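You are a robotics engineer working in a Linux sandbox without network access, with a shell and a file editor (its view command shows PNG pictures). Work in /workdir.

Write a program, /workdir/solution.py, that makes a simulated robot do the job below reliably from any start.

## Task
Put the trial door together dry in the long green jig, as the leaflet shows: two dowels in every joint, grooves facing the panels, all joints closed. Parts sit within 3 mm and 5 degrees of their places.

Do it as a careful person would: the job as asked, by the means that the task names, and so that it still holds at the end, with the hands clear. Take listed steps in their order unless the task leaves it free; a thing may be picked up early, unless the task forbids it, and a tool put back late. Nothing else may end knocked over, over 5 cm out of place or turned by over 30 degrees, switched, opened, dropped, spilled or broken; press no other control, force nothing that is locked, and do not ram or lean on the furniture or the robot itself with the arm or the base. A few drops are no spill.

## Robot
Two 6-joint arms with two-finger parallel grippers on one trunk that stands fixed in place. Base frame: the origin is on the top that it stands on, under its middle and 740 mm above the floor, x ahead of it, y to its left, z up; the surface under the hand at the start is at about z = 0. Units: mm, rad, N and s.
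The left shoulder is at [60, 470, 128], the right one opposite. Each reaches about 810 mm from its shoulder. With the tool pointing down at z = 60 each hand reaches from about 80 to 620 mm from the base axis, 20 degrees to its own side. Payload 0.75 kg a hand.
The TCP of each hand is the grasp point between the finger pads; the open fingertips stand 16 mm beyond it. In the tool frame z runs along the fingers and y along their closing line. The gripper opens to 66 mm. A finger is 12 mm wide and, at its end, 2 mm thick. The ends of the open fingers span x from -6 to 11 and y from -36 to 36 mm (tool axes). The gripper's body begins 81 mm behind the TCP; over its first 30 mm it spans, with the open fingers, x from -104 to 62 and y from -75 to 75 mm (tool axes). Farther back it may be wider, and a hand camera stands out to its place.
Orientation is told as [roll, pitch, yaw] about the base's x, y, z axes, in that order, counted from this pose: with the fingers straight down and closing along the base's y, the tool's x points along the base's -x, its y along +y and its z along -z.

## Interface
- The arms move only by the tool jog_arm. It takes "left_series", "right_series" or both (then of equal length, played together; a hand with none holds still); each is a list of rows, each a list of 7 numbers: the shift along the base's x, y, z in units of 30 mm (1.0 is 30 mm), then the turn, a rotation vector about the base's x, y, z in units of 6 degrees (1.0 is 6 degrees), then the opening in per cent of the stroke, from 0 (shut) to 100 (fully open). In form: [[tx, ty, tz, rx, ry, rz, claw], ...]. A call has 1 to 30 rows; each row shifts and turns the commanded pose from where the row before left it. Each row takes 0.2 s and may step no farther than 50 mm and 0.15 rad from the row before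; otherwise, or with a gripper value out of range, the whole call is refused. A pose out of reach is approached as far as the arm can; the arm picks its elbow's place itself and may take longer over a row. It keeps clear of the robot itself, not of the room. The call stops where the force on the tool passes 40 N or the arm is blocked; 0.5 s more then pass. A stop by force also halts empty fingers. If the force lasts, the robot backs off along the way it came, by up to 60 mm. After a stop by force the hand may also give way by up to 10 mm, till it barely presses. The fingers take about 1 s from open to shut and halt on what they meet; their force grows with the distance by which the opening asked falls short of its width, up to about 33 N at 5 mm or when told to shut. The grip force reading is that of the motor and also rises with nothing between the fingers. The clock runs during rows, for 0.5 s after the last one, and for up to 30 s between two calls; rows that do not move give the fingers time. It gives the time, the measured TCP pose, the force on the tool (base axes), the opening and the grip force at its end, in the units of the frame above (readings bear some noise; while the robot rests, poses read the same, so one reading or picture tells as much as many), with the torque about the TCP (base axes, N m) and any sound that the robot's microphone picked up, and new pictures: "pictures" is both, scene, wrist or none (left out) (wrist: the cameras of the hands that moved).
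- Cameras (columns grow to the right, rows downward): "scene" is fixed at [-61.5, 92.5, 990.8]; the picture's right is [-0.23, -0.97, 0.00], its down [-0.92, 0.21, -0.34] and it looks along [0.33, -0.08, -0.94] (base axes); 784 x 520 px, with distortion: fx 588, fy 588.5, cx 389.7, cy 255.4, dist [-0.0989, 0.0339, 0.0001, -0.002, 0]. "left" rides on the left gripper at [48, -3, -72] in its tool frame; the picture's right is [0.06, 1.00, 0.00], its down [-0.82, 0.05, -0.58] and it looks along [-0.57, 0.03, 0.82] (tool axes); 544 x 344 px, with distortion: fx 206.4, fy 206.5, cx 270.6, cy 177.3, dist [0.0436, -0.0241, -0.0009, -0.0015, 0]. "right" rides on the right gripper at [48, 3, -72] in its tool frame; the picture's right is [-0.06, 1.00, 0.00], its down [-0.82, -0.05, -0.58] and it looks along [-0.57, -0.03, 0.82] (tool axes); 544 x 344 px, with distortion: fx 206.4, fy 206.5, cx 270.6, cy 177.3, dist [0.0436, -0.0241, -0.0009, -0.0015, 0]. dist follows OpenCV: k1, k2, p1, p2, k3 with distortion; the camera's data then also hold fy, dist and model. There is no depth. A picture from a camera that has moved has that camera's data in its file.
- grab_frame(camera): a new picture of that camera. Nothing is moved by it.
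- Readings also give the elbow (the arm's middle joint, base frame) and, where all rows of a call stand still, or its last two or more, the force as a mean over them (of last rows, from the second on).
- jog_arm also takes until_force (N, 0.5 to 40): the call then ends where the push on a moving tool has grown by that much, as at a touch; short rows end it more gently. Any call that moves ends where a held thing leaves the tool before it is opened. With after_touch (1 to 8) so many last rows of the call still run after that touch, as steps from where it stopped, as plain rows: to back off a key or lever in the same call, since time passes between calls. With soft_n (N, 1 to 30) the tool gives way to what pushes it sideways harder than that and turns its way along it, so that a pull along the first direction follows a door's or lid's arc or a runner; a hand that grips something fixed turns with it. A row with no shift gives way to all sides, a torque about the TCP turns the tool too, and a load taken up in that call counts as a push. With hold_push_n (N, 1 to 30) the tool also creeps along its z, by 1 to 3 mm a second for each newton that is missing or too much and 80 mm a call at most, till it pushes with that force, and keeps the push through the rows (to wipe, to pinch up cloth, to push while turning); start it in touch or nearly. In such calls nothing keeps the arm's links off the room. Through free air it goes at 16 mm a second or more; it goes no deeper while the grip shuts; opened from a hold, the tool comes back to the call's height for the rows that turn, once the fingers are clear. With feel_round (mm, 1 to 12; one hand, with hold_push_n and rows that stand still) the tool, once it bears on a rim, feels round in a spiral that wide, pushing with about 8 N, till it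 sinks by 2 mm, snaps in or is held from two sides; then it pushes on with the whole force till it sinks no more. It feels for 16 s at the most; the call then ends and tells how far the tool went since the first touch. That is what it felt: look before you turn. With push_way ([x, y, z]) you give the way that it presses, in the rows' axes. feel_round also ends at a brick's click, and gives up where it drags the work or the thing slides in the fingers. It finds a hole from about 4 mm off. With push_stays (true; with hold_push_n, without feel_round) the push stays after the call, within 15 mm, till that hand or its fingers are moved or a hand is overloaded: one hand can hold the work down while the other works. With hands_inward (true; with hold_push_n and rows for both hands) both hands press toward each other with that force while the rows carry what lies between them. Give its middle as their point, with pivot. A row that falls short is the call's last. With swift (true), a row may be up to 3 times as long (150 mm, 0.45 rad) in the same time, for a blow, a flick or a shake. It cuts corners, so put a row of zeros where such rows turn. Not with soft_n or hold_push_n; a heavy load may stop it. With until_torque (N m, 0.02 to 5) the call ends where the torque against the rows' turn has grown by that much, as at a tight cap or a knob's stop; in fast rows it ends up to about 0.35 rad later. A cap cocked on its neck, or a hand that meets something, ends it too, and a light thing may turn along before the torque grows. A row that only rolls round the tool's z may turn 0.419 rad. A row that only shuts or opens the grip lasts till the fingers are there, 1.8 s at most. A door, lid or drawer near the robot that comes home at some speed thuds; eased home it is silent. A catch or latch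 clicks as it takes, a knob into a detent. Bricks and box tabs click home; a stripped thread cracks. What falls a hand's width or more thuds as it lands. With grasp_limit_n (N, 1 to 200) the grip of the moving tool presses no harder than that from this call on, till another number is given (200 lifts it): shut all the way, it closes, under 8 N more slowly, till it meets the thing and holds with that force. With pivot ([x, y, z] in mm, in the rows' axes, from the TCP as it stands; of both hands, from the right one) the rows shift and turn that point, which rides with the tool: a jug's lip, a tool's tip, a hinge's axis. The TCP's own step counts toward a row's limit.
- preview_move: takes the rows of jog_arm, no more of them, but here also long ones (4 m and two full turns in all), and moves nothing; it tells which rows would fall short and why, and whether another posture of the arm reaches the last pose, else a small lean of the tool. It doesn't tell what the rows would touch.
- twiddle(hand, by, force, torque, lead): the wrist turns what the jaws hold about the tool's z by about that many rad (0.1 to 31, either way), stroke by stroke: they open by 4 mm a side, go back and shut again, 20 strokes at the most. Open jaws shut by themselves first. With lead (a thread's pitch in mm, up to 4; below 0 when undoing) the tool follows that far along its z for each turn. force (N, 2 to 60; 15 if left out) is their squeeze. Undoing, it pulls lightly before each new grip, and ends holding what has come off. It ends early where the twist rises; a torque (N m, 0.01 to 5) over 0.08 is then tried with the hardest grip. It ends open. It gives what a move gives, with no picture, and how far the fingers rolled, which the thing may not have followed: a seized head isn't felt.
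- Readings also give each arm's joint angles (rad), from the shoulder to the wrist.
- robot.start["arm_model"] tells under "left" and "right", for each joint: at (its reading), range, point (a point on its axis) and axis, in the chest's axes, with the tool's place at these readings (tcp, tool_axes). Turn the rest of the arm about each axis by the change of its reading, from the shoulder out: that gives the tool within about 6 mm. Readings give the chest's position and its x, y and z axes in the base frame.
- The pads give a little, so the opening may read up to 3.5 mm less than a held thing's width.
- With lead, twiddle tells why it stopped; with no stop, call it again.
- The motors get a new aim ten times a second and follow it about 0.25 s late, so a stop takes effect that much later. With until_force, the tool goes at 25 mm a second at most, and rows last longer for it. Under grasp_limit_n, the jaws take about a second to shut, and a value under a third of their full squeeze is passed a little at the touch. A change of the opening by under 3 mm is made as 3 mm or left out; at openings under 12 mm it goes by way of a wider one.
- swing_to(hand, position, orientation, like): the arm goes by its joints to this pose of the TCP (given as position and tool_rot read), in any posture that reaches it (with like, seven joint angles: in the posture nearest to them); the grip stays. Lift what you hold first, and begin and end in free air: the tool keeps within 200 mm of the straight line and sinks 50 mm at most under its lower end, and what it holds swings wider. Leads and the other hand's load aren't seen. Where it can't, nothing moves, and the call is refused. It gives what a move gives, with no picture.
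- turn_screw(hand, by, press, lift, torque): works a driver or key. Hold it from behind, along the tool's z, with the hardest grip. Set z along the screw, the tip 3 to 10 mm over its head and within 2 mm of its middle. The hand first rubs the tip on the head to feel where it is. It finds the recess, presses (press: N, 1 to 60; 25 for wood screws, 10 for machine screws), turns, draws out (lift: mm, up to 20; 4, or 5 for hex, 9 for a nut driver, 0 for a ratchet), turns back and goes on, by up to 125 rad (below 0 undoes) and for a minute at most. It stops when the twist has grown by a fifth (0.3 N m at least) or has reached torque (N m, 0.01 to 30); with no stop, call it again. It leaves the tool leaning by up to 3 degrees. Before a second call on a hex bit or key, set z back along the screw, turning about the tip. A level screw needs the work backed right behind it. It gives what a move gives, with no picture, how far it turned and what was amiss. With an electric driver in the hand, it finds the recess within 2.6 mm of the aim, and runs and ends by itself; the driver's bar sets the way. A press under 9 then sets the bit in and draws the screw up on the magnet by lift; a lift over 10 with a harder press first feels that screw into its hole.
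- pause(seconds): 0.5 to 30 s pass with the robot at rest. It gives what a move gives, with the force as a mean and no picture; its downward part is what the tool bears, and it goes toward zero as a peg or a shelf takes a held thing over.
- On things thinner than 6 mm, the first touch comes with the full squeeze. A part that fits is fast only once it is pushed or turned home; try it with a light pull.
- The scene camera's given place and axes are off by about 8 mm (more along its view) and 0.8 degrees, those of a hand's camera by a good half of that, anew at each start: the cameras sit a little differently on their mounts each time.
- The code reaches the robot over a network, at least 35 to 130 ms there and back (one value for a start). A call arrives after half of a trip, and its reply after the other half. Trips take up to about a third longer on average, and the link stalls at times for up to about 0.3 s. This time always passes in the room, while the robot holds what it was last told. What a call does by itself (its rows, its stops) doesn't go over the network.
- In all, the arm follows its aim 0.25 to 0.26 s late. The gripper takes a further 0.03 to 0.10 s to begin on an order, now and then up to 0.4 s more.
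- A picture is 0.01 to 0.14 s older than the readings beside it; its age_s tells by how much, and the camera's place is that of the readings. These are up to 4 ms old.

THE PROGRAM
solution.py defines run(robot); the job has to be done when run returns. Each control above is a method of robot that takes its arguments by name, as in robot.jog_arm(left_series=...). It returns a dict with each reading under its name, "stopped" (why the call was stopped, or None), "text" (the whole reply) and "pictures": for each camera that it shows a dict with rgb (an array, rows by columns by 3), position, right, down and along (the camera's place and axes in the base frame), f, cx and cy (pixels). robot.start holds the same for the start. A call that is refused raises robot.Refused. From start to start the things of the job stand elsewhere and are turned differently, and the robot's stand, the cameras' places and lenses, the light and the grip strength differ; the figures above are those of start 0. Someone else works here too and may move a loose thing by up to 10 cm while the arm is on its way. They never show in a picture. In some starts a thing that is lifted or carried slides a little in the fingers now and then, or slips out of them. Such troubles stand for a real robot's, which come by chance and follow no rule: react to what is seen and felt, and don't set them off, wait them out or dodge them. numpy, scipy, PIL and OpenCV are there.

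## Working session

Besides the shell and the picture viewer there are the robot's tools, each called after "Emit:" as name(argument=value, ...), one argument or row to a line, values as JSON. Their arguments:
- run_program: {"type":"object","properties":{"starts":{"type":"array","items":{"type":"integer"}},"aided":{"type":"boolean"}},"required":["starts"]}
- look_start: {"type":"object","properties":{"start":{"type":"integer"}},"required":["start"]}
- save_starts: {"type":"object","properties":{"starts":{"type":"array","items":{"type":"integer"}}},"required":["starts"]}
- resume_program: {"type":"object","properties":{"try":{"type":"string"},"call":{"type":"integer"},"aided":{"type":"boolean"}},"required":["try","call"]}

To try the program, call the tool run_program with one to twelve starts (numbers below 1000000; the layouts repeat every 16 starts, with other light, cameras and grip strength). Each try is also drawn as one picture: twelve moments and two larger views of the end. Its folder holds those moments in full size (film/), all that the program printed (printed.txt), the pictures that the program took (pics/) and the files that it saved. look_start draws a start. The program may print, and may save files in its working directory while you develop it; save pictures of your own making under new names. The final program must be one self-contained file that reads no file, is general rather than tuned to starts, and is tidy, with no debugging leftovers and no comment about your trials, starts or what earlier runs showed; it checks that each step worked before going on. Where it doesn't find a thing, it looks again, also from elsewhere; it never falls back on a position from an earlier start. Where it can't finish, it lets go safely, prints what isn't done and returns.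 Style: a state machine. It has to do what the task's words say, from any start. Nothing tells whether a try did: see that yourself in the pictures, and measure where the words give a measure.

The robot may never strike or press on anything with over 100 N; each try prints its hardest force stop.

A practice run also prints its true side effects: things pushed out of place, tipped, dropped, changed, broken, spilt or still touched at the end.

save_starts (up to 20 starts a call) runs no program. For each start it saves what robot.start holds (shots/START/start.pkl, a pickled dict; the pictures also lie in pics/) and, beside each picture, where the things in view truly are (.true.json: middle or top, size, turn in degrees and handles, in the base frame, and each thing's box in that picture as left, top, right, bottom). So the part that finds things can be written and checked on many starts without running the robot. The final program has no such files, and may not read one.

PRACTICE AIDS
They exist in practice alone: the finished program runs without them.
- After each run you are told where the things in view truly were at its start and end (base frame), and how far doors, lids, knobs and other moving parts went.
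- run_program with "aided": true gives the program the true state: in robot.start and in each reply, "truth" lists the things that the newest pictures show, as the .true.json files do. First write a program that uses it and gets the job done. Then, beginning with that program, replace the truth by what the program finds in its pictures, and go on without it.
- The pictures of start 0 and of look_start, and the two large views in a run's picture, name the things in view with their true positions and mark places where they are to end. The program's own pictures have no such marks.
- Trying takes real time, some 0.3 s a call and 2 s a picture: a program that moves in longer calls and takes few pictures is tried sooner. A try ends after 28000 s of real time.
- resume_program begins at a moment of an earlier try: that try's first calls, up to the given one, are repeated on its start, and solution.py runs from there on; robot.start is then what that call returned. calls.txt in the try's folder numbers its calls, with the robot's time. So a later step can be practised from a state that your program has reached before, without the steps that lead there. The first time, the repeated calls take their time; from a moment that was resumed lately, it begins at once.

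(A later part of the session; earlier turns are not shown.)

```bash
cd /workdir && cat src/a_core.py src/b_shapes.py
```

```text
"""Dry assembly of the trial door: two rails, three uprights, two panels and twelve dowels.

The shapes of the parts are known; their places are found in pictures.  One Kalman filter holds
the poses of all things together with the errors of the arms' joints and of the cameras' mounts,
and every picture refines it by the edges that it shows.  A state machine works down the leaflet.
Units are mm and rad.  Poses are 4 x 4 matrices in the base frame.
"""
from collections import Counter
from itertools import cycle, product, takewhile

import cv2
import numpy as np
from numpy.linalg import inv, norm
from scipy.spatial.distance import cdist
from scipy.spatial.transform import Rotation

# ---------------------------------------------------------------------------------- geometry

X, Y, Z = np.eye(3)
DEG = np.pi / 180


def rot(vector):
    return cv2.Rodrigues(np.asarray(vector, float))[0]


def rotvec(matrix):
    return Rotation.from_matrix(matrix[:3, :3]).as_rotvec()


def pose(position=(0, 0, 0), rotation=np.eye(3)):
    T = np.eye(4)
    T[:3, :3], T[:3, 3] = rotation, position
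    return T


def turn(vector, about=(0, 0, 0)):
    return pose(about - rot(vector) @ about, rot(vector))


def apply(T, points):
    return points @ T[:3, :3].T + T[:3, 3]


def adjoint(T):
    """Takes a small shift and turn from T's own axes into those that T is given in."""
    A = np.kron(np.eye(2), T[:3, :3])
    A[:3, 3:] = np.cross(T[:3, 3], T[:3, :3].T).T
    return A


def difference(goal, now):
    """The shift and the turn, in base axes, that lead from one pose to another."""
    return np.r_[goal[:3, 3] - now[:3, 3], rotvec(goal[:3, :3] @ now[:3, :3].T)]


def span(a, b):
    """How far apart two poses are, a turn being counted by the way that the wrist goes."""
    cosine = ((a[:3, :3] * b[:3, :3]).sum() - 1) / 2
    return max(norm(a[:3, 3] - b[:3, 3]), 220 * np.arccos(np.clip(cosine, -1, 1)))


def shifted(T, d):
    """The pose that has this difference from another."""
    return pose(T[:3, 3] + d[:3], rot(d[3:]) @ T[:3, :3])


def straight(start, goal, step):
    """Poses along the straight way to a goal, at most a step apart."""
    count = int(span(goal, start) / step) + 1
    return [shifted(start, difference(goal, start) * (k + 1) / count) for k in range(count)]


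def unit(v):
    return v / (norm(v, axis=-1, keepdims=True) + 1e-12)


def box_distance(points, half):
    """How far points lie outside a box round the origin; below zero inside it."""
    outside = np.abs(points) - half
    return norm(np.maximum(outside, 0), axis=-1) + np.minimum(outside.max(-1), 0)


def raised(T, height):
    return pose(height * Z) @ T


HALF_TURN = turn(Z * np.pi)

# -------------------------------------------------------------------------------- kinematics

SIDE = {"left": 1, "right": -1}
OTHER = {"left": "right", "right": "left"}
TOOL_DOWN = np.diag([-1.0, 1.0, -1.0])
UPPER_ARM, FOREARM, HAND = np.array([60.0, 0, 300]), 300.0, 199.7


def shoulder(hand):
    return np.array([60.0, 470 * SIDE[hand], 128])


def forward(hand, q):
    """The tool's pose, and for each of the six joints the twist of its axis (as columns)."""
    roll = -SIDE[hand] * Z
    links = (0 * Z, UPPER_ARM, FOREARM * Z, 0 * Z, 0 * Z, HAND * Z)
    point, R, points, axes = shoulder(hand), np.eye(3), [], []
    for axis, angle, link in zip((roll, Y, Y, roll, Y, roll), q, links):
        points.append(point)
        axes.append(R @ axis)
        R = R @ rot(axis * angle)
        point = point + R @ link
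    return pose(point, R), np.c_[np.cross(points, axes), axes].T


def effects(hand, q, point):
    """The shift of a point that rides with the tool, and the turn, that each joint gives (as columns)."""
    tool, axes = forward(hand, q)
    return adjoint(pose(-apply(tool, point))) @ axes


def inverse(hand, T):
    """Joint angles for a tool pose, elbow up; the arm is stretched toward what it cannot reach."""
    sign, upper = -SIDE[hand], norm(UPPER_ARM)
    wrist = T[:3, 3] - HAND * T[:3, 2] - shoulder(hand)
    bend = np.arccos(np.clip((wrist @ wrist - upper**2 - FOREARM**2) / (2 * upper * FOREARM), -1, 1))
    waist = np.arctan2(wrist[1], wrist[0])
    lean = np.arctan2(norm(wrist[:2]), wrist[2])
    lean -= np.arctan2(FOREARM * np.sin(bend), upper + FOREARM * np.cos(bend))
    crank = np.arctan2(UPPER_ARM[0], UPPER_ARM[2])
    R = (rot(Z * waist) @ rot(Y * (lean + bend))).T @ T[:3, :3]
    return np.array([sign * waist, lean - crank, bend + crank, sign * np.arctan2(R[1, 2], R[0, 2]),
                     np.arccos(np.clip(R[2, 2], -1, 1)), sign * np.arctan2(R[2, 1], -R[2, 0])])


def elbow(hand, q):
    return shoulder(hand) + rot(-SIDE[hand] * Z * q[0]) @ rot(Y * q[1]) @ UPPER_ARM


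def comfortable(hand, q, spare=0.0):
    """Whether a posture has so many degrees of travel to spare, and its elbow keeps off the wall on the left."""
    low, high = np.array([(26, -120, 15, -165), (150, 120, 121, 165)])
    within = (q[2:] / DEG > low + spare) & (q[2:] / DEG < high - spare)
    return within.all() and elbow(hand, q)[1] < 502


def read_pose(reply, hand):
    tilt = Rotation.from_euler("xyz", reply[hand + "_tool_rot"]).as_matrix()
    return pose(reply[hand + "_position"], tilt @ TOOL_DOWN)


def read_posture(reply, hand):
    """The joint readings, refined by the finer reading of the tool's pose."""
    q = np.delete(reply[hand + "_joint angles"], 2)
    weight = np.repeat([1 / 150, 2.0], 3)
    J, off = effects(hand, q, 0 * Z) * weight[:, None], difference(read_pose(reply, hand), forward(hand, q)[0])
    return q + np.linalg.solve(J.T @ J + np.eye(6), J.T @ (weight * off))


def pointing(heading, tilt=0.0):
    """The tool's axes when its camera looks toward a heading and the fingers are tilted that way too."""
    return rot(Z * heading * DEG) @ rot(-Y * tilt * DEG) @ TOOL_DOWN


# ------------------------------------------------------------------------------------ shapes
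# A shape's origin is the middle of its underside: x is through the door, y along it and z up.

THICK, WIDE, GROOVE_DEEP = 12.0, 42.0, 5.0
RAIL_LONG, RAIL_HIGH, UPRIGHT_LONG = 346.0, 42.0, 180.0
PANEL_THICK, PANEL_WIDE, PANEL_HIGH = 5.0, 118.0, 188.0
DOWEL_THICK, DOWEL_LONG = 6.0, 35.0
JOINTS, HOLES = (152.0, 0.0, -152.0), (10.0, -10.0)
RAIL_BORE, UPRIGHT_BORE = 15.0, 20.0
JIG_PLATE, JIG_FLOOR, JIG_TOP = 9.0, 12.0, 36.0
HOLDER_FLOOR, HOLDER_TOP = 5.0, 36.0
RACK_TOP, RACK_FLOOR, RACK_PITCH = 20.0, 8.0, 28.0

BENCH, WOOD, GREEN, WHITE, GREY, SAGE, HOLE, BEECH, VAGUE, BACKDROP = range(10)
COLOURS = np.array([(165, 125, 95), (195, 142, 80), (110, 150, 115), (240, 232, 222), (160, 152, 145),
                    (145, 170, 130), (40, 30, 20), (230, 190, 140), (0, 0, 0), (165, 125, 95)], float)


def box(paint, x, y, z):
    """Each extent is a pair of limits, or one number for a half width about zero."""
    return np.array([np.sort(e) if np.ndim(e) else (-e, e) for e in (x, y, z)], float).T, paint


def hole(y, z):
    return y, z - 0.05, z + 0.05, DOWEL_THICK / 2, HOLE


class Shape:
    """Boxes and upright cylinders (y, bottom, top, radius, paint), with points along their edges."""

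    def __init__(self, paint, boxes=(), pegs=()):
        self.paint, self.boxes, self.pegs = paint, list(boxes), list(pegs)
        limits = [b for b, _ in boxes] + [box(0, r, (y - r, y + r), (a, b))[0] for y, a, b, r, _ in pegs]
        self.limits = np.array([np.min(limits, (0, 1)), np.max(limits, (0, 1))])
        self.size = self.limits[1] - self.limits[0]
        self.footprint = np.ptp([b for b, p in boxes if p == paint] or limits, (0, 1))[:2]
        self.corners = np.stack(np.meshgrid(*self.limits.T), -1).reshape(-1, 3)
        points, ways = [], []
        for (low, high), _ in boxes:
            for axis in range(3):
                count = int((high - low)[axis] / 1.5)
                for u, v in ((0, 0), (0, 1), (1, 0), (1, 1)):
                    share = np.c_[(np.arange(count) + 0.5) / max(count, 1), np.full((count, 2), (u, v))]
                    points.append(low + np.roll(share, axis, 1) * (high - low))
                    ways.append(np.tile(np.eye(3)[axis], (count, 1)))
        ring = np.array([rot(Z * a) @ X for a in np.arange(24) * 15 * DEG])
        for y, _, top, radius, colour in pegs:
            if colour == HOLE:
                points.append(ring * radius + (0, y, top))
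                ways.append(np.cross(Z, ring))
        self.points = np.vstack(points + [np.zeros((0, 3))])
        self.ways = np.vstack(ways + [np.zeros((0, 3))])

    def distance(self, points):
        return box_distance(points - self.limits.mean(0), self.size / 2)

    def edges(self, eye):
        """Points on the edges and their directions; a dowel's outline depends on the eye's place."""
        points, ways = [self.points], [self.ways]
        for y, bottom, top, radius, colour in self.pegs:
            if colour == HOLE:
                continue
            toward = (eye - y * Y) * (1, 1, 0)
            half = np.arccos(min(radius / norm(toward), 1))
            heights = np.arange(bottom + 1, top - 0.5, 0.7)[:, None]
            for angle in (half, -half):
                points.append(y * Y + rot(Z * angle) @ unit(toward) * radius * 1.001 + heights * Z)
                ways.append(np.tile(Z, (len(heights), 1)))
            ring = np.array([rot(Z * a) @ unit(toward) for a in np.linspace(-1.2, 1.2, 9)])
            for level, sign in ((top, -1), (top, 1), (bottom, 1)):
                points.append(sign * ring * radius + (0, y, level))
                ways.append(np.cross(Z, ring))
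        return np.vstack(points), np.vstack(ways)

    def cast(self, eye, rays):
        """For each ray: how far along it the shape is hit, the paint there and the face's axis."""
        slope = 1 / np.where(np.abs(rays) < 1e-9, 1e-9, rays)
        depth, paint, face = np.full(len(rays), np.inf), np.zeros(len(rays), int), np.zeros(len(rays), int)

        def slabs(limits, rows):
            a, b = (limits[0] - eye) * slope[rows], (limits[1] - eye) * slope[rows]
            return np.minimum(a, b), np.maximum(a, b)

        def enter(near, far, colour):
            first = near.max(1)
            hit = (first < far.min(1)) & (first > 0) & (first < depth[rows])
            depth[rows[hit]], paint[rows[hit]], face[rows[hit]] = first[hit], colour, near.argmax(1)[hit]

        near, far = slabs(self.limits, slice(None))
        rows = np.flatnonzero(np.maximum(near.max(1), 0) < far.min(1))
        if len(rows):
            for limits, colour in self.boxes:
                enter(*slabs(limits, rows), colour)
            for y, bottom, top, radius, colour in self.pegs:
                near, far = slabs(np.array([bottom * Z, top * Z]), rows)
                flat, off = rays[rows, :2], eye[:2] - (0, y)
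                a, b = (flat**2).sum(1) + 1e-12, flat @ off
                root = np.sqrt(np.maximum(b * b - a * (off @ off - radius**2), 0))
                near[:, :2], far[:, :2] = ((-b - root) / a)[:, None], ((-b + root) / a)[:, None]
                enter(near, far, colour)
        return depth, paint, face


def rail_shape(groove_up):
    half, floor = RAIL_LONG / 2, RAIL_HIGH - GROOVE_DEEP
    cheeks = [box(WHITE, (3 * s, 6 * s), half, (0, RAIL_HIGH)) for s in (1, -1)]
    if not groove_up:
        return Shape(WHITE, cheeks + [box(WHITE, 3, half, (GROOVE_DEEP, RAIL_HIGH))])
    return Shape(WHITE, cheeks + [box(GREY, 3, half, (0, floor))],
                 [hole(y + dy, floor) for y in JOINTS for dy in HOLES])


def upright_shape(grooves):
    """A muntin has two grooves; a stile has one, on its +y side."""
    half = WIDE / 2
    core = (-half + GROOVE_DEEP * (grooves == 2), half - GROOVE_DEEP)
    cheeks = [box(WHITE, (3 * s, 6 * s), half, (0, UPRIGHT_LONG)) for s in (1, -1)]
    return Shape(WHITE, cheeks + [box(WHITE, 3, core, (0, UPRIGHT_LONG))],
                 [hole(y, UPRIGHT_LONG) for y in HOLES])


JIG = Shape(GREEN, [box(GREEN, 20.2, 200.2, (JIG_PLATE, JIG_TOP)), box(WOOD, 39.5, 200.2, (0, JIG_PLATE))]
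            + [box(VAGUE, x, y, (JIG_TOP, JIG_TOP + 0.1))
               for x, y in ((8.3, 175), (20, (174, 177.5)), (20, (-174, -177.5)))])
RACK = Shape(WOOD, [box(WOOD, 12, 175.5, (0, RACK_TOP))])
FULL_RACK = Shape(WOOD, RACK.boxes, [(RACK_PITCH * (i - 5.5), RACK_TOP, RACK_FLOOR + DOWEL_LONG - 0.7, DOWEL_THICK / 2,
                                      BEECH) for i in range(12)])
LOWER_RAIL, UPPER_RAIL = rail_shape(True), rail_shape(False)
STILE, MUNTIN = upright_shape(1), upright_shape(2)
ANY_UPRIGHT = Shape(WHITE, [box(WHITE, THICK / 2, WIDE / 2, (0, UPRIGHT_LONG))], STILE.pegs)
PANEL = Shape(SAGE, [box(SAGE, PANEL_THICK / 2, PANEL_WIDE / 2, (0, PANEL_HIGH))])
DOWEL = Shape(BEECH, pegs=[(0, 0.7, DOWEL_LONG - 0.7, DOWEL_THICK / 2, BEECH)])

# The outline of the finger on the +y side as its camera sees it, from the pad's plane, in tool axes.
FINGER = np.array([(15.5, 14.6, -20), (8.2, 0.7, 16), (8.2, 0, 16), (-2, 0, 16), (-13.2, 3.1, -20)])
FINGERTIP = np.array([3.0, 0, 16])


def finger_outline(sign, opening):
    return (FINGER + Y * opening / 2) * (1, sign, 1)


# Rows of balls (centre and radius) that cover a finger and the rest of the hand, in tool axes.
FINGER_BALLS = np.vstack([np.linspace(*row) for row in (
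    ((1, 1.5, 13.5, 3), (-12, 13, -45, 11), 10), ((5, 1.5, 13.5, 3), (14, 13, -45, 11), 10),
    ((1, 9, -25, 8), (1, 14, -70, 13), 4), ((-12, 14, -65, 13), (14, 14, -65, 13), 2))])
HAND_BALLS = np.vstack([np.linspace(*row) for row in (
    ((-10, -65, -92, 13), (-10, 65, -92, 13), 9), ((10, -65, -92, 13), (10, 65, -92, 13), 9),
    ((53, 0, -81, 15), (25, 0, -100, 12), 3), ((-30, 0, -125, 34), (-80, 0, -128, 34), 3),
    ((0, 0, -125, 38), (0, 0, -HAND, 38), 4))])


def arm_balls(hand, q, opening):
    """Balls in the base frame that cover an arm."""
    tool, middle = forward(hand, q)[0], elbow(hand, q)
    finger = FINGER_BALLS + (0, opening / 2, 0, 0)
    balls = np.vstack([finger, finger * (1, -1, 1, 1), HAND_BALLS])
    balls[:, :3] = apply(tool, balls[:, :3])
    return np.vstack([balls, np.linspace(balls[-1], (*middle, 42), 9),
                      np.linspace((*middle, 50), (*shoulder(hand), 60), 6)])
```

```bash
cd /workdir && cat src/c_vision.py
```

```text
# ------------------------------------------------------------------------------------ vision

ALL_ROUND = unit(np.mgrid[-1:2, -1:2, -1:2].reshape(3, -1).T)


def tone(rgb):
    """Brightness and two colour contrasts, as logarithms: light and colour cast only shift them."""
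    mix = np.float32([[0.2, 1.5, 0], [0.2, -1.5, 1.5], [0.2, 0, -1.5]])
    return np.log(np.asarray(rgb, np.float32) + 12) @ mix


def sample(image, spots):
    """The image's values at a two-dimensional array of pixel places."""
    return cv2.remap(image, spots.astype(np.float32), None, cv2.INTER_LINEAR, borderMode=cv2.BORDER_REPLICATE)


def rise(change, steps):
    """The part of changes in tone that goes the expected way; where none is expected, any way counts."""
    return np.where(steps.any(-1), (change * steps).sum(-1), norm(change, axis=-1))


class Picture:
    """A camera's picture, with the arms' postures and openings at that time."""

    def __init__(self, camera, data, reply):
        self.rgb, self.hand = np.ascontiguousarray(data["rgb"]), camera if camera in SIDE else None
        self.q = {hand: read_posture(reply, hand) for hand in SIDE}
        self.opening = {hand: reply[hand + "_grip_width"] for hand in SIDE}
        self.focal = np.array([data["f"], data.get("fy", data["f"])])
        self.centre = np.array([data["cx"], data["cy"]])
        self.dist = np.array(data.get("dist", np.zeros(5)), float)
        axes = np.array([data["right"], data["down"], data["along"]]).T
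        self.told = pose(data["position"], Rotation.from_matrix(axes).as_matrix())
        self.sharp = cv2.GaussianBlur(self.rgb.astype(np.float32), (0, 0), 0.6)
        self.tones = {blur: tone(cv2.GaussianBlur(self.sharp, (0, 0), blur)) for blur in (1, 2)}
        self.free = None

    def cover(self, image, hulls):
        """Fills in the outlines of convex sets of points that are given in the camera's axes."""
        for hull in hulls:
            points = hull[hull[:, 2] > 10]
            if len(points):
                cv2.fillConvexPoly(image, cv2.convexHull(np.int32(np.round(self.pixels(points)))), 1)
        return image

    def shows(self, spots):
        u, v = np.moveaxis(np.round(spots).astype(int), -1, 0)
        return self.free[np.clip(v, 0, self.free.shape[0] - 1), np.clip(u, 0, self.free.shape[1] - 1)]

    def pixels(self, points):
        """Where points that are given in the camera's axes appear."""
        x, y = np.moveaxis(points[..., :2] / np.maximum(points[..., 2:], 1e-3), -1, 0)
        k1, k2, p1, p2, k3 = self.dist
        r2 = np.minimum(x * x + y * y, 2.9)
        scale = 1 + r2 * (k1 + r2 * (k2 + r2 * k3)) + 2 * np.clip(p1 * y + p2 * x, -0.05, 0.05)
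        return np.stack([x * scale + p2 * r2, y * scale + p1 * r2], -1) * self.focal + self.centre

    def rays(self, spots):
        matrix = np.diag([*self.focal, 1.0])
        matrix[:2, 2] = self.centre
        flat = cv2.undistortPointsIter(spots.reshape(-1, 1, 2), matrix, self.dist, None, None, (3, 25, 1e-3))
        return np.c_[flat[:, 0], np.ones(len(flat))]

    def contrast(self, spots, normals, steps, blur):
        """How well edges at these places (one row for each guess) show the expected steps in tone."""
        reach = normals * (blur + 0.5)
        change = sample(self.tones[blur], spots + reach) - sample(self.tones[blur], spots - reach)
        return np.where(self.shows(spots), np.tanh(rise(change, steps) / 0.25), 0.15).mean(-1)

    def find_edges(self, spots, normals, steps, reach):
        """For each spot: how far along its normal the expected edge lies, and whether there is one."""
        offsets = np.arange(-np.ceil(reach) - 1.5, np.ceil(reach) + 1.6, 0.5)
        line = spots[:, None] + normals[:, None] * offsets[:, None]
        along = normals[:, None, ::-1] * (1, -1)
        profile = sum(sample(self.sharp, line + along * k) for k in (-0.8, 0, 0.8)) / 3
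        tones = tone(profile)
        step = rise(tones[:, 5:-1] - tones[:, 1:-5], steps[:, None])
        slope = norm(profile[:, 3:-1] - profile[:, 1:-3], axis=2)
        before, here, after = slope[:, :-2], slope[:, 1:-1], slope[:, 2:]
        peak = (here >= before) & (here > after) & (here > 5) & (step > 0.04)
        score = peak * np.minimum(step, 0.25) * np.exp(-0.5 * (offsets[3:-3] / reach) ** 2)
        best = np.arange(len(spots)), score.argmax(1)
        fine = (before - after)[best] / np.minimum((before - 2 * here + after)[best], -1e-6)
        return offsets[3:-3][best[1]] + 0.25 * np.clip(fine, -1, 1), score[best] > 0


class Unknown:
    """Six numbers of the filter's state: a pose, corrected in its own axes, or six joint errors."""

    def __init__(self, value, first):
        self.value, self.rows = value, slice(first, first + 6)

    def corrected(self, change):
        d = change[self.rows]
        return self.value + d if self.value.ndim == 1 else self.value @ pose(d[:3], rot(d[3:]))


class Body:
    """A thing of the job.  Its place is given in the axes of its bearer: a hand, a body or None for the bench."""

    def __init__(self, shape, place, bearer):
        self.shape, self.place, self.bearer = shape, place, bearer
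        self.veiled = 0.0  # a holder may hide it up to this height


class World:
    """What is known of the things, of the arms' errors and of the cameras' mounts."""

    OFFSET = np.array([1.2, 1.2, 1.2, 3, 3, 3]) * DEG
    DRIFT = np.array([0.06, 0.06, 0.06, 0.1, 0.1, 0.1]) * DEG
    JITTER = np.array([0.035, 0.035, 0.04, 0.06, 0.06, 0.06]) * DEG

    def __init__(self, scene, mounts, postures):
        self.unknowns, self.cov, self.bodies = [], np.zeros((0, 0)), []
        self.random = np.random.default_rng(0)
        self.q = dict(postures)
        self.scene = self.unknown(scene, np.zeros(6))
        self.mount = {h: self.unknown(mounts[h], [4, 4, 6] + [0.3 * DEG] * 3) for h in SIDE}
        self.errors = {h: [self.unknown(np.zeros(6), spread) for spread in (self.OFFSET, self.DRIFT, self.JITTER)]
                       for h in SIDE}

    def unknown(self, value, spread):
        self.unknowns.append(Unknown(value, len(self.cov)))
        self.cov = np.pad(self.cov, (0, 6))
        self.cov[-6:, -6:] = np.diag(np.square(spread))
        return self.unknowns[-1]

    def add(self, shape, place, spread, bearer=None):
        self.bodies.append(Body(shape, self.unknown(place, spread), bearer))
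        return self.bodies[-1]

    def state(self):
        return {u: u.value for u in self.unknowns}, self.cov.copy(), dict(self.q), list(self.bodies)

    def restore(self, state):
        values, cov, q, bodies = state
        self.unknowns, self.cov, self.q, self.bodies = list(values), cov.copy(), dict(q), list(bodies)
        for unknown, value in values.items():
            unknown.value = value

    def best_of(self, fit, options):
        """Tries a fit with each option, keeps the outcome of the one that scores best and tells that score."""
        before, outcomes = self.state(), []
        for option in options:
            outcomes.append((fit(option), self.state()))
            self.restore(before)
        score, state = max(outcomes, key=lambda outcome: outcome[0])
        self.restore(state)
        return score

    def fade(self, unknown, keep, added):
        self.cov[unknown.rows] *= np.reshape(keep, (-1, 1))
        self.cov[:, unknown.rows] *= keep
        self.cov[unknown.rows, unknown.rows] += added

    def moved(self, hand, q):
        """Takes a new posture of an arm; its small errors change with the way it has gone."""
        if np.array_equal(q, self.q[hand]):
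            return
        _, drift, jitter = self.errors[hand]
        change = np.abs(q - self.q[hand])
        for error, spread, keep in ((drift, self.DRIFT, np.exp(-norm(change) / 0.5 - change / 0.05)),
                                    (jitter, self.JITTER, np.exp(-change / 0.001))):
            error.value = error.value * keep
            self.fade(error, keep, np.diag(spread**2 * (1 - keep**2)))
        self.q[hand] = q

    def loosen(self, body, spread, about=(0, 0, 0), keep=1.0):
        """Allows that a body has shifted and turned, in its own axes, about a point of it."""
        A = adjoint(pose(about))
        self.fade(body.place, keep, A @ np.diag(np.square(spread)) @ A.T)

    def put(self, body, bearer, place, spread, about=(0, 0, 0)):
        """Hands a body over to a new bearer, in whose axes the place is given."""
        body.bearer, body.place.value, body.veiled = bearer, place, 0.0
        self.loosen(body, spread, about, keep=0.0)

    def turn_about(self, body):
        """Gives a body the axes of its twin that is turned half round."""
        body.place.value = body.place.value @ HALF_TURN
        self.fade(body.place, np.array([-1.0, -1, 1, -1, -1, 1]), 0.0)

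    def joint_error(self, hand):
        return sum(error.value for error in self.errors[hand])

    def tool(self, hand):
        return forward(hand, self.q[hand] + self.joint_error(hand))[0]

    def place(self, body):
        """The pose of a body or of any other bearer in the base frame."""
        if isinstance(body, Body):
            return self.place(body.bearer) @ body.place.value
        return self.tool(body) if body else np.eye(4)

    def chain(self, bearer, unknown):
        """A pose in the base frame, and its twist for a change of each number of the state."""
        T, A = np.eye(4), np.zeros((6, len(self.cov)))
        if isinstance(bearer, Body):
            T, A = self.chain(bearer.bearer, bearer.place)
        elif bearer:
            T, axes = forward(bearer, self.q[bearer] + self.joint_error(bearer))
            for error in self.errors[bearer]:
                A[:, error.rows] = axes
        T = T @ unknown.value
        A[:, unknown.rows] = adjoint(T)
        return T, A

    def camera(self, picture):
        for hand in SIDE:
            self.moved(hand, picture.q[hand])
        return self.chain(picture.hand, self.mount.get(picture.hand, self.scene))

    def mask(self, picture):
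        """Marks the pixels that the robot does not cover."""
        robot, view = np.zeros(picture.rgb.shape[:2], np.uint8), inv(self.camera(picture)[0])
        for hand, opening in picture.opening.items():
            if hand != picture.hand:
                balls = arm_balls(hand, self.q[hand] + self.joint_error(hand), opening)[:, None]
                picture.cover(robot, apply(view, balls[..., :3]) + balls[..., 3:] * ALL_ROUND)
                continue
            for sign in (1, -1):
                line = picture.pixels(apply(inv(self.mount[hand].value), finger_outline(sign, opening)))
                base, low = line[0] - (0, 6), line[-1] + 3 * (line[-1] - line[-2])
                outline = [base + (sign * 600, 0), base, *line, low, low + (sign * 600, 0)]
                cv2.fillPoly(robot, [np.int32(np.round(outline))], 1)
        robot[[0, -1]] = robot[:, [0, -1]] = 1
        picture.free = cv2.dilate(robot, cv2.getStructuringElement(cv2.MORPH_ELLIPSE, (7, 7))) == 0
        return picture

    def view(self, picture, body):
        """A body's pose in the camera's axes, and its twist in its own axes for each number of the state."""
        (camera, by_camera), (place, by_place) = self.camera(picture), self.chain(body.bearer, body.place)
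        return inv(camera) @ place, adjoint(inv(place)) @ (by_place - by_camera)

    def cast(self, eye, rays):
        """Depth, paint and unsigned normal of what the rays hit."""
        depth = np.where(rays[:, 2] < -1e-3, (eye[2] + 5) / np.maximum(-rays[:, 2], 1e-3), 1e6)
        x, y, _ = (eye + rays * depth[:, None]).T
        paint = np.where((x > 0) & (x < 490) & (np.abs(y) < 480), BENCH, BACKDROP)
        normal = np.tile(Z, (len(rays), 1))
        for body in self.bodies:
            T = self.place(body)
            far, colour, face = body.shape.cast(apply(inv(T), eye), rays @ T[:3, :3])
            hit = far < depth
            depth[hit], paint[hit] = far[hit], colour[hit]
            normal[hit] = 0.3 if body.shape is DOWEL else np.abs(T[:3, face[hit]].T)
        return depth, paint, normal

    def outline(self, picture, body):
        """The points on a body's edges that should show well, with their normals and steps in tone.

        The step is zero where it cannot be foreseen: at a dowel, before the backdrop, between two upright faces.
        """
        camera, view = self.camera(picture)[0], self.view(picture, body)[0]
        points, ways = body.shape.edges(inv(view)[:3, 3])
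        seen = apply(view, points)
        spots = picture.pixels(seen)
        along = picture.pixels(apply(view, points + 0.2 * ways)) - spots
        normals = unit(along)[:, ::-1] * (1, -1)
        rows = np.flatnonzero((seen[:, 2] > 20) & (norm(seen[:, :2], axis=1) < 1.5 * seen[:, 2])
                              & picture.shows(spots))
        rows = rows[self.cast(camera[:3, 3], seen[rows] @ camera[:3, :3].T)[0] > 1 - 0.3 / seen[rows, 2]]
        cells = np.c_[np.round(spots[rows] / (1.5 if body.shape is DOWEL else 2.5)), np.round(ways[rows])]
        rows = rows[np.unique(cells, axis=0, return_index=True)[1]]
        if not len(rows):
            return points[rows], normals[rows], np.zeros((0, 3))
        beside = spots[rows] + normals[rows] * np.array([-2.2, -0.3, 0.3, 2.2])[:, None, None]
        _, paint, facing = self.cast(camera[:3, 3], picture.rays(beside) @ camera[:3, :3].T)
        looks = np.c_[tone(COLOURS[paint] * (0.55 + 0.45 * facing[:, 2:])), 0.15 * facing[:, :2]]
        paint, changes = paint.reshape(4, -1), np.diff(looks.reshape(4, -1, 5), axis=0)
        before, size, after = norm(changes, axis=2)
        good = (size > 0.12) & (np.maximum(before, after) < 0.6 * size) & (paint != VAGUE).all(0)
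        good &= apply(camera, seen[rows])[:, 2] > body.veiled + 3
        steps = changes[1, :, :3]
        foreseen = (norm(steps, axis=1) > 0.12) & ~np.isin(paint[1:3], (BACKDROP, BEECH)).any(0)
        foreseen &= (paint[1:3] != SAGE).all(0) | (paint[1:3] == BENCH).any(0)
        return points[rows[good]], normals[rows[good]], (unit(steps) * foreseen[:, None])[good]

    @staticmethod
    def flow(picture, view, points):
        """Where a body's points appear, and how that changes with a twist of the body."""
        spots = picture.pixels(apply(view, points))
        moved = np.stack([points + 0.01 * e for e in np.eye(3)] + [points + np.cross(1e-4 * e, points)
                                                                   for e in np.eye(3)])
        change = (picture.pixels(apply(view, moved)) - spots) / np.repeat([0.01, 1e-4], 3)[:, None, None]
        return spots, np.moveaxis(change, 0, -1)

    def search(self, picture, spots, flow, normals, steps, cov):
        """The twist, among those that the filter allows, that lays the outline best on the picture."""
        rows = self.random.permutation(len(spots))[:400]
        spots, flow, normals, steps = spots[rows], flow[rows], normals[rows], steps[rows]
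        root = np.linalg.cholesky(cov + 1e-14 * np.eye(6))
        flow = np.float32(flow @ root).reshape(-1, 6).T
        guesses = self.random.normal(size=(2500, 6)) * self.random.uniform(0.2, 1.5, (2500, 1))
        for blur in (2, 2, 2, 1, 1, 1):
            moved = np.float32(spots) + (np.float32(guesses) @ flow).reshape(len(guesses), -1, 2)
            score = picture.contrast(moved, np.float32(normals), steps, blur) - 0.004 * (guesses**2).sum(1)
            best = guesses[np.argsort(-score)[:20]]
            scatter = self.random.normal(size=(300, 20)) @ (best - best.mean(0)) / 8
            guesses = np.vstack([best, best[self.random.integers(0, 6, 300)] + scatter])
        return root @ best[0]

    def observe(self, picture, body, need=0.5):
        """Fits a body to a picture.  Tells the share of its outline that was found, and the outline's size.

        The filter takes the fit only if that share is as large as needed.
        """
        view, A = self.view(picture, body)
        start = [Unknown(u.value, u.rows.start) for u in self.unknowns]
        gain, shift = self.cov @ A.T, np.zeros(6)
        cov = A @ gain
        points, normals, steps = self.outline(picture, body)
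        if len(points) < 8:
            return 0.0, 0
        slack = adjoint(pose(points.mean(0))) * np.repeat([0.1, 0.001], 3)
        cov += slack @ slack.T
        spots, flow = self.flow(picture, view, points)
        doubt = np.sqrt(np.percentile(np.einsum("nik,kl,nil->n", flow, cov, flow), 80))

        def settle(twist):
            change = gain @ np.linalg.solve(cov, twist)
            for unknown, was in zip(self.unknowns, start):
                unknown.value = was.corrected(change)

        if doubt > 1.3:
            shift = self.search(picture, spots, flow, normals, steps, cov)
        for reach in (3, 2, 1.5):
            if doubt > 1.3 and reach != 2:
                settle(shift)
                points, normals, steps = self.outline(picture, body)
                if len(points) < 8:
                    settle(0 * shift)
                    return 0.0, 0
            spots, flow = self.flow(picture, view @ pose(shift[:3], rot(shift[3:])), points)
            offset, found = picture.find_edges(spots, normals, steps, reach)
            J = np.einsum("ni,nik->nk", normals, flow)
            target = offset + J @ shift
            for _ in range(6):
                weight = found / (1 + ((target - J @ shift) / (0.3 * reach)) ** 2) / 0.8**2
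                information = J.T @ (J * weight[:, None])
                shift = np.linalg.solve(information + inv(cov), J.T @ (weight * target))
        share = np.mean(found & (np.abs(target - J @ shift) < 0.8))
        settle(shift * (share >= need))
        if share >= need:
            self.cov -= gain @ np.linalg.solve(np.eye(6) + information @ cov, information) @ gain.T
            self.cov = (self.cov + self.cov.T) / 2
        return share, len(points)

    def see_fingers(self, picture):
        """Finds how a camera sits on its hand from the outline of the open fingers."""
        mount, share = self.mount[picture.hand], np.linspace(0.15, 0.85, 12)[:, None]
        points, ways, signs = [], [], []
        for sign in (1, -1):
            back, ridge, front, rear, low = finger_outline(sign, picture.opening[picture.hand])
            for a, b in (((back + ridge) / 2, ridge), (front, rear), (rear, (rear + low) / 2)):
                points.append(a + share * (b - a))
                ways.append(np.tile(sign * unit(b - a), (len(share), 1)))
        points, ways = np.vstack(points), np.vstack(ways)
        view, A = inv(mount.value), -adjoint(mount.value)
        gain = self.cov[:, mount.rows] @ A.T
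        cov = A @ gain[mount.rows] + np.diag(np.repeat([0.1, 0.002], 3) ** 2)
        spots, flow = self.flow(picture, view, points)
        normals = unit(picture.pixels(apply(view, points + ways)) - spots)[:, ::-1] * (-1, 1)
        steps = np.tile(np.float32([1, 0, 0]), (len(points), 1))
        picture.free = np.ones(picture.rgb.shape[:2], bool)
        shift = self.search(picture, spots, flow, normals, steps, cov)
        for reach in (3, 2, 1.5):
            spots, flow = self.flow(picture, view @ pose(shift[:3], rot(shift[3:])), points)
            offset, found = picture.find_edges(spots, normals, steps, reach)
            J = np.einsum("ni,nik->nk", normals, flow)
            target = offset + J @ shift
            for _ in range(6):
                weight = found / (1 + ((target - J @ shift) / (0.3 * reach)) ** 2) / 0.8**2
                information = J.T @ (J * weight[:, None])
                shift = np.linalg.solve(information + inv(cov), J.T @ (weight * target))
        share = np.mean(found & (np.abs(target - J @ shift) < 0.8))
        if share >= 0.6:
            change = gain @ np.linalg.solve(cov, shift)
            for unknown in self.unknowns:
                unknown.value = unknown.corrected(change)
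            self.cov -= gain @ np.linalg.solve(np.eye(6) + information @ cov, information) @ gain.T
        return share
```

```bash
cd /workdir && cat src/d_find.py src/e_motion.py
```

```text
# ---------------------------------------------------------------------------- finding things

CELL = 3.0
BENCH_GRID = np.stack(np.meshgrid(np.arange(30, 660, CELL), np.arange(-500, 500, CELL), 0, indexing="ij"), -1)[:, :, 0]
UNSURE = (4, 4, 3, 0.01, 0.015, 0.04)


def paint_map(world, picture, paint):
    """How much each pixel has the colour of a paint, judged against the colour of the bench."""
    spots = picture.pixels(apply(inv(world.camera(picture)[0]), BENCH_GRID[:150:5, ::5]))
    shown = picture.shows(spots)
    if shown.sum() < 20:
        return None
    colour = (picture.tones[1] - np.median(sample(picture.tones[1], spots)[shown], 0))[..., 1:]
    wanted = (tone(COLOURS[paint]) - tone(COLOURS[BENCH]))[1:]
    strength = np.clip(colour @ wanted / (wanted @ wanted) * 2.5 - 0.4, 0, 1)
    return np.float32(strength * np.clip((unit(colour) @ unit(wanted) - 0.86) / 0.08, 0, 1))


def footprints(world, pictures, shape, heights, count):
    """The likeliest places on the bench for a block of a shape's paint and footprint that fills these heights."""
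    size, (total, views) = shape.footprint, np.zeros((2,) + BENCH_GRID.shape[:2], np.float32)
    for picture in pictures:
        view, painted = inv(world.camera(picture)[0]), paint_map(world, picture, shape.paint)
        if painted is None:
            continue
        known = picture.cover(0 * painted, [apply(view @ world.place(b), b.shape.corners) for b in world.bodies])
        for height in heights:
            spots = picture.pixels(apply(view, BENCH_GRID + height * Z))
            shown = picture.shows(spots) * (1 - sample(known, spots))
            total += shown * np.log(0.1 + sample(painted, spots))
            views += shown
    filled = np.exp((total + 0.3 * np.log(0.3)) / (views + 0.3))
    reach = int((norm(size) / 2 + 18) / CELL)
    around = np.moveaxis(np.mgrid[-reach:reach + 1, -reach:reach + 1], 0, -1) * CELL
    best, angles = np.zeros((2,) + filled.shape)
    for angle in np.arange(0, np.pi, 2 * CELL / max(size)):
        outside = (np.abs(around @ rot(Z * angle)[:2, :2]) - np.divide(size, 2)).max(-1)
        inner, ring = np.clip(0.5 - outside / CELL, 0, 1), (outside > 3) & (outside < 15)
        score = cv2.filter2D(filled, -1, np.float32(inner / inner.sum() - 1.2 * ring / ring.sum()))
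        angles[score > best] = angle
        best = np.maximum(best, score)
    places = []
    while len(places) < count and best.max() > 0.02:
        cell = np.unravel_index(best.argmax(), best.shape)
        places.append(pose(BENCH_GRID[cell], rot(Z * angles[cell])))
        best[(np.abs(apply(inv(places[-1]), BENCH_GRID)[..., :2]) < np.divide(size, 2) + 15).all(-1)] = 0
    return places


def find_standing(world, pictures, shapes, count=1, spread=UNSURE):
    """Adds up to so many things of like shapes to the world, those that the pictures bear out best."""
    _, long, high = shapes[0].size
    foot, veiled = (0, 0) if shapes[0] in (JIG, RACK) else (HOLDER_FLOOR, min(HOLDER_TOP, 0.53 * high))

    def fit(shape, place, doubt):
        body = world.add(shape, place, doubt)
        body.veiled = veiled
        sizes = [len(world.outline(picture, body)[0]) * world.random.uniform(0.3, 1) for picture in pictures]
        agreement(world, [pictures[k] for k in np.argsort(sizes)[::-1]], body)
        return body

    heights = np.linspace(max(veiled, 0.4 * high), foot + high - 3, 3)
    guesses = footprints(world, pictures, shapes[0], heights, count + 5)
    before, fits, found = world.state(), [], []
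    for guess, shape, twist in product(guesses, shapes, (0, 8, -8)):
        body = fit(shape, guess @ pose(foot * Z, rot(Z * twist / long)), spread)
        place = world.place(body)
        if abs(place[2, 3] - foot) < 9 and place[2, 2] > np.cos(4 * DEG):
            fits.append((agreement(world, pictures, body, need=np.inf), shape, place))
        world.restore(before)
    for score, shape, place in sorted(fits, key=lambda fit: -fit[0]):
        vacant = all(b.shape.distance(apply(inv(world.place(b)) @ place, high / 2 * Z)) > 8 for b in world.bodies)
        if vacant and score > 0.45: log('   fit', shape.size, fmt(place), int(score * 100))
        if vacant and score > (0.62 if long == RAIL_LONG else 0.5) and len(found) < count:
            found.append(fit(shape, place, np.multiply(spread, 0.25)))
    return found


def agreement(world, pictures, body, need=0.5, floor=20):
    """The share of a body's outline that the pictures show, marked down if little of it is in view."""
    shares, counts = np.array([world.observe(picture, body, need) for picture in pictures]).T
    return shares @ counts / (counts.sum() + floor)


def calibrate(world, pictures, bodies):
    """Fits fixed things to the pictures of one camera, in several orders because a first fit may mislead."""
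    def fit(first):
        for picture, body in product(pictures[first:] + pictures[:first], bodies):
            world.observe(picture, body)
        return np.mean([agreement(world, pictures, body, need=np.inf) for body in bodies])

    return world.best_of(fit, range(5))


def track(world, pictures, body, spread, about=(0, 0, 0), steady=False):
    """Fits a body that has likely moved by a spread about a point of it; unless it is steady, maybe much farther."""
    def fit(scale):
        world.loosen(body, np.multiply(spread, abs(scale)), about)
        share = agreement(world, pictures[::np.sign(scale)], body, floor=1)
        return share - caution * np.log(abs(scale)), share, scale

    caution = 0.08 if body.shape is DOWEL else 0.03  # a dowel is easily taken for the next one
    _, share, scale = world.best_of(fit, (1,) if steady else (1, 5, -5, 25, -25))
    if scale != 1: log('    wider', body.shape.size[1], scale, round(share, 2))
    return share


def shade(world, pictures, body, points, beside):
    """How bright points of a body are against those to either side of them, in the view where they are darkest."""
    ratios = [1.0]
    for picture, slip in product(pictures, (-0.3, 0, 0.3)):
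        camera = world.camera(picture)[0]
        seen = apply(world.view(picture, body)[0], np.array(points) + np.outer(slip + np.array([0, 1, -1]), beside)[:, None])
        spots = picture.pixels(seen)
        clear = world.cast(camera[:3, 3], seen[0] @ camera[:3, :3].T)[0] > 1 - 8 / seen[0, :, 2]
        clear &= picture.shows(spots).all(0) & (norm(spots[1] - spots[2], axis=1) > 4)
        if clear.sum() >= 2:
            light = sample(picture.sharp, spots)[:, clear].mean((1, 2)) + 5
            ratios.append(light[0] / light[1:].min())
    return min(ratios)

# ------------------------------------------------------------------------------------ motion

class Trouble(Exception):
    """A step did not go as it should."""


# What stands fixed round the station, as poses and half sizes: the camera's post, the walls on the left
# and behind the bench, and the two leaflets as far forward as they may lean.
FIXTURES = [(pose((0, 0, 400)), (25, 25, 400)), (pose((300, 700, 400)), (900, 90, 900)),
            (pose((760, 0, 400)), (90, 1200, 900))]
FIXTURES += [(pose((465, y, 0), rot(Y * 31 * DEG)) @ pose((50, 0, 150)), (50, 290, 150)) for y in (40, -780)]
ROW_UNITS = np.repeat([30, 6 * DEG], 3)
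LEVERS = np.array([450, 450, 350, 220, 220, 180])  # about how far the hand goes as each joint turns


def joint_line(start, end, step):
    return list(np.linspace(start, end, int(norm((end - start) * LEVERS) / step) + 2)[1:])


class Space:
    """The room that an arm and its load have among the things and beside the other arm."""

    def __init__(self, rig, hand, floor=36.0, ignore=(), other_poses=(), opening=None):
        world, other = rig.world, OTHER[hand]
        self.hand, self.floor, self.opening = hand, floor, opening or max(rig.width(hand), rig.arms[hand].opening)
        boxes = FIXTURES + [(world.place(b) @ pose(b.shape.limits.mean(0)), b.shape.size / 2)
                            for b in world.bodies if b.bearer != hand and b not in ignore]
        self.frames, self.halves = inv([T for T, _ in boxes]), np.array([half for _, half in boxes])
        self.other = np.vstack([arm_balls(other, inverse(other, T), rig.width(other))
                                for T in other_poses or [world.tool(other)]])
        self.load = np.zeros((0, 4))
        for body in world.bodies:
            if body.bearer == hand:
                radius, (low, high) = body.shape.size[0] / 2, body.shape.limits
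                grid = [np.linspace(a + radius, b - radius, 1 + int((b - a) / 18)) for a, b in zip(low, high)]
                centres = apply(body.place.value, np.stack(np.meshgrid(*grid), -1).reshape(-1, 3))
                self.load = np.c_[centres, np.full(len(centres), radius)]

    def gaps(self, T, spare=0.0):
        """The arm's gap to each obstacle at a pose of the tool; the last is far below zero if it is out of reach."""
        q = inverse(self.hand, T)
        balls = np.vstack([arm_balls(self.hand, q, self.opening), np.c_[apply(T, self.load[:, :3]), self.load[:, 3]]])
        centres, radii = balls[:, :3], balls[:, 3]
        local = centres @ self.frames[:, :3, :3].transpose(0, 2, 1) + self.frames[:, None, :3, 3]
        things = box_distance(local, self.halves[:, None])
        arm = (cdist(centres, self.other[:, :3]) - self.other[:, 3]).min(1) - 10
        gaps = (np.vstack([things, arm, centres[:, 2] - self.floor]) - radii).min(1)
        return np.append(gaps, 1000 if comfortable(self.hand, q, spare) else -1000)

    def room(self, T, spare=0.0):
        return self.gaps(T, spare).min()

    def route(self, start, goal, margin=18.0):
        """Waypoints of a short way that keeps a margin, which may shrink toward what is near the way's ends."""
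        random, ends = np.random.default_rng(0), [(T, self.gaps(T)) for T in (start, goal)]

        def free(q):
            T, wanted = forward(self.hand, q)[0], margin
            for end, gaps in ends:
                way = span(T, end)
                wanted = np.minimum(wanted, np.r_[gaps[:-1] - 2 + 0.08 * way, gaps[-1] if way < 50 else margin])
            return np.allclose(inverse(self.hand, T), q) and (self.gaps(T) >= wanted).all()

        def grow(tree, aim):
            branch = min(tree, key=lambda path: norm((path[-1] - aim) * LEVERS))
            steps = list(takewhile(free, joint_line(branch[-1], aim, 12)))
            tree += [branch + steps[:count] for count in (len(steps) // 2, len(steps)) if count]
            return branch + steps

        roots = np.array([inverse(self.hand, T) for T in (start, goal)])
        trees, aim, paths = [[[root]] for root in roots], roots[1], [None, None]
        for attempt in range(1500):
            first = attempt % 2
            paths[first] = grow(trees[first], aim)
            paths[1 - first] = grow(trees[1 - first], paths[first][-1])
            if np.allclose(paths[0][-1], paths[1][-1]):
                break
            share = np.clip(random.uniform(-0.5, 1.5), 0, 1)
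            aim = (1 - share, share) @ roots + random.normal(0, random.choice((25, 60, 150)), 6) / LEVERS
        else:
            raise Trouble("there is no free way")
        way = paths[0] + paths[1][-2::-1]
        for _ in range(80 * bool(attempt)):
            a, b = sorted(random.choice(len(way), 2, replace=False))
            shortcut = joint_line(way[a], way[b], 12)
            if len(shortcut) < b - a and all(map(free, random.permutation(shortcut))):
                way[a + 1:b + 1] = shortcut
        return [forward(self.hand, q)[0] for q in way[:0:-2][::-1]]


class Arm:
    """The commanded state of an arm, and the dead band that friction gives each of its joints."""

    # The middle and the half width of the bands, and what each mm of lever of the hand's weight adds to them.
    MIDDLE = DEG * np.array([(0, 0.21, -0.04, 0.03, -0.07, 0), (0, -0.00344, -0.00084, -0.0054, -0.0031, 0)])
    HALF = DEG * np.array([(0.125, 0.16, 0.22, 0.155, 0.225, 0.12), (0, 0.0021, 0.00085, 0.0004, 0.0005, 0)])
    SCATTER = np.repeat([0.38, 0.13 * DEG], 3)  # of the pose that a call ends at
    GIVE = DEG / np.array([3000, 4000, 7000, 1800, 2800, 1000])  # of each joint, for a torque of 1 N mm

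    def __init__(self, hand, reply):
        self.hand, self.aim, self.opening = hand, read_pose(reply, hand), 66.0
        self.trim = np.zeros((2, 6))  # what this arm's bands have turned out to differ by

    def lead(self, q, ways):
        """By how much the command has to lead joints that move these ways, or that are to stay put."""
        lever = -effects(self.hand, q, -100 * Z)[2]
        middle = self.MIDDLE[0] + self.MIDDLE[1] * lever + self.trim[0]
        return middle + np.sign(ways) * (self.HALF[0] + self.HALF[1] * np.abs(lever) + self.trim[1])

    def learn(self, q, travel):
        miss = np.clip(inverse(self.hand, self.aim) - q - self.lead(q, travel), -0.3 * DEG, 0.3 * DEG)
        self.trim += 0.05 * np.array([miss, miss * np.sign(travel)]) * (travel != 0) - 0.01 * self.trim

    def commands(self, q, postures, strain):
        """Commanded poses that take the joints through postures and ease them to rest, and each one's last travel."""
        aims, travel = [self.aim], np.zeros(6)
        for count, posture in enumerate(postures, 1):
            change = posture - q
            moves = np.abs(change) > np.where(change * travel > 0, 0.0, 0.02 * DEG)
            travel = np.where(moves, change + travel * (change * travel > 0), travel)
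            q = q + change * moves
            command = q + self.lead(q, travel) + strain * min(count / 3, 1)
            aims += straight(aims[-1], forward(self.hand, command)[0], 31)
        almost = shifted(aims[-1], 0.07 * difference(aims[-2], aims[-1]))
        return [*aims[1:-1], almost, aims[-1], aims[-1], aims[-1]], travel

    def rows(self, aims):
        rows = []
        for aim in aims:
            step = np.round(difference(aim, self.aim) / ROW_UNITS, 3)
            rows.append([*map(float, step), float(np.clip(self.opening / 0.66, 0, 100))])
            self.aim = shifted(self.aim, step * ROW_UNITS)
        return rows


class Rig:
    """The robot, moved in true poses: its errors, as far as the world knows them, are allowed for."""

    def __init__(self, robot):
        self.robot, self.reply = robot, robot.start
        self.arms = {h: Arm(h, self.reply) for h in SIDE}
        told = {name: Picture(name, data, self.reply).told for name, data in self.reply["pictures"].items()}
        self.world = World(told["scene"], {h: inv(read_pose(self.reply, h)) @ told[h] for h in SIDE},
                           {h: read_posture(self.reply, h) for h in SIDE})

    def take(self, reply):
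        self.reply = reply
        for hand in SIDE:
            self.world.moved(hand, read_posture(reply, hand))

    def width(self, hand):
        return self.reply[hand + "_grip_width"]

    def force(self, hand):
        return np.array(self.reply.get(hand + "_mean force", self.reply[hand + "_ft_force"]))

    def picture(self, camera):
        data = self.robot.grab_frame(camera=camera)["pictures"][camera]
        return self.world.mask(Picture(camera, data, self.reply))

    def play(self, aims, **options):
        """Sends commanded poses, one for each row.  Tells whether the call was cut short."""
        count = max(map(len, aims.values()))
        for first in range(0, count, 30):
            series = {h + "_series": self.arms[h].rows((a + a[-1:] * count)[first:min(first + 30, count)])
                      for h, a in aims.items()}
            self.take(self.robot.jog_arm(**series, **options))
            if self.reply["stopped"] or "out of reach" in self.reply["text"]:
                for hand in aims:
                    self.arms[hand].aim = read_pose(self.reply, hand)
                return True
        return False

    def swing(self, hand, command):
        """Gives the joints a command outright, which leaves the commanded pose exactly known."""
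        aim = forward(hand, command)[0]
        angles = Rotation.from_matrix(aim[:3, :3] @ TOOL_DOWN).as_euler("xyz")
        self.take(self.robot.swing_to(hand=hand, position=aim[:3, 3].tolist(), orientation=angles.tolist(),
                                      like=np.insert(command, 2, 0).tolist()))
        self.arms[hand].aim = aim

    def relax(self, hand):
        """Lets an arm stay where it is without pushing."""
        q = self.world.q[hand]
        try:
            self.swing(hand, q + self.arms[hand].lead(q, 0))
        except self.robot.Refused:
            log('  RELAX REFUSED')
            self.play({hand: self.arms[hand].commands(q, [q], 0.0)[0]})

    def follow(self, paths, strain=0.0):
        """Takes one arm or both through lists of joint readings; a strain of the joints makes it push."""
        plans = {hand: self.arms[hand].commands(self.world.q[hand], path, strain) for hand, path in paths.items()}
        if self.play({hand: aims for hand, (aims, _) in plans.items()}):
            for hand in paths:
                self.relax(hand)
            raise Trouble("a move was cut short")
        return {hand: travel for hand, (_, travel) in plans.items()}

    def free_move(self, paths):
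        for hand, travel in self.follow(paths).items():
            log('    lead', hand, np.sign(travel), (inverse(hand, self.arms[hand].aim) - self.world.q[hand] - self.arms[hand].lead(self.world.q[hand], travel)) / DEG)
            self.arms[hand].learn(self.world.q[hand], travel)

    def line(self, hand, waypoints, step=24.0):
        """Joint readings along straight lines through true poses."""
        poses = [self.world.tool(hand)]
        for goal in waypoints:
            poses += straight(poses[-1], goal, step)
        return np.array([inverse(hand, T) - self.world.joint_error(hand) for T in poses[1:]])

    def go(self, hand, *waypoints, step=24.0):
        self.free_move({hand: self.line(hand, waypoints, step)})

    def travel(self, hand, goal):
        """Goes to a pose by a way that is clear of everything known."""
        self.go(hand, *Space(self, hand).route(self.world.tool(hand), goal))

    def effects(self, hand, point):
        return effects(hand, self.world.q[hand] + self.world.joint_error(hand), point)

    def nudge(self, hand, goal, point, limits):
        """A fine move by only those joints that are worth their scatter, judged at a point of the tool."""
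        wanted = np.r_[difference(goal @ pose(point), self.world.tool(hand) @ pose(point)) / limits, np.zeros(6)]
        gains = np.r_[self.effects(hand, point) / np.reshape(limits, (6, 1)), np.eye(6) / (6 * DEG)]
        scatter = np.minimum(norm(inv(self.effects(hand, 0 * Z)) * Arm.SCATTER, axis=1), 0.2 * DEG)
        choices = []
        for used in list(product((0, 1), repeat=6))[1:]:
            change = np.linalg.lstsq(gains * used, wanted, rcond=1e-9)[0] * used
            left = np.abs(gains @ change - wanted)
            choices.append((norm(np.maximum(left, 8 * left - 4))**2 + norm(gains * used * scatter)**2, change))
        q, change = self.world.q[hand], min(choices, key=lambda choice: choice[0])[1]
        self.free_move({hand: joint_line(q, q + change, 8)})

    def sink(self, hand, point, depth):
        """Joint readings that lower a point of the tool by the shoulder alone, so that it cannot stray."""
        q = self.world.q[hand]
        return joint_line(q, q - np.eye(6)[1] * depth / self.effects(hand, point)[2, 1], 3)

    def steer(self, hand, point, shift):
        """Joint readings that shift a point of the tool a little by the shoulder and the wrist, which rub least."""
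        joints = np.eye(6)[:, [1, 3, 4, 5]]
        return self.world.q[hand] + joints @ np.linalg.solve(self.effects(hand, point)[[0, 1, 2, 5]] @ joints, [*shift, 0])

    def sweep(self, hand, path, point, sway=(0, 0), force=0.0, pace=1.0, fade=6):
        """Follows a path in touch and bears down, while the wrist sways a point of the tool along x and y.

        The sway dies away over the last so many rows.
        """
        gains = self.effects(hand, point)
        path = [*path] + [path[-1]] * (max(26, fade + 6) - len(path) if any(sway) else 3 * bool(force))
        k = np.arange(1, len(path) + 1)[:, None]
        figure = np.sin(pace * k * (1.1, 0.75)) * np.minimum(np.minimum(k / 6, (k[::-1] - 1) / fade), 1) * sway
        path += np.pad(figure @ inv(gains[[0, 1, 5], 3:]).T[:2], ((0, 0), (3, 0)))
        self.follow({hand: path}, -gains[2] * Arm.GIVE * force)

    def jaws(self, hand, opening):
        self.arms[hand].opening = opening
        self.play({hand: [self.arms[hand].aim] * 3})
```

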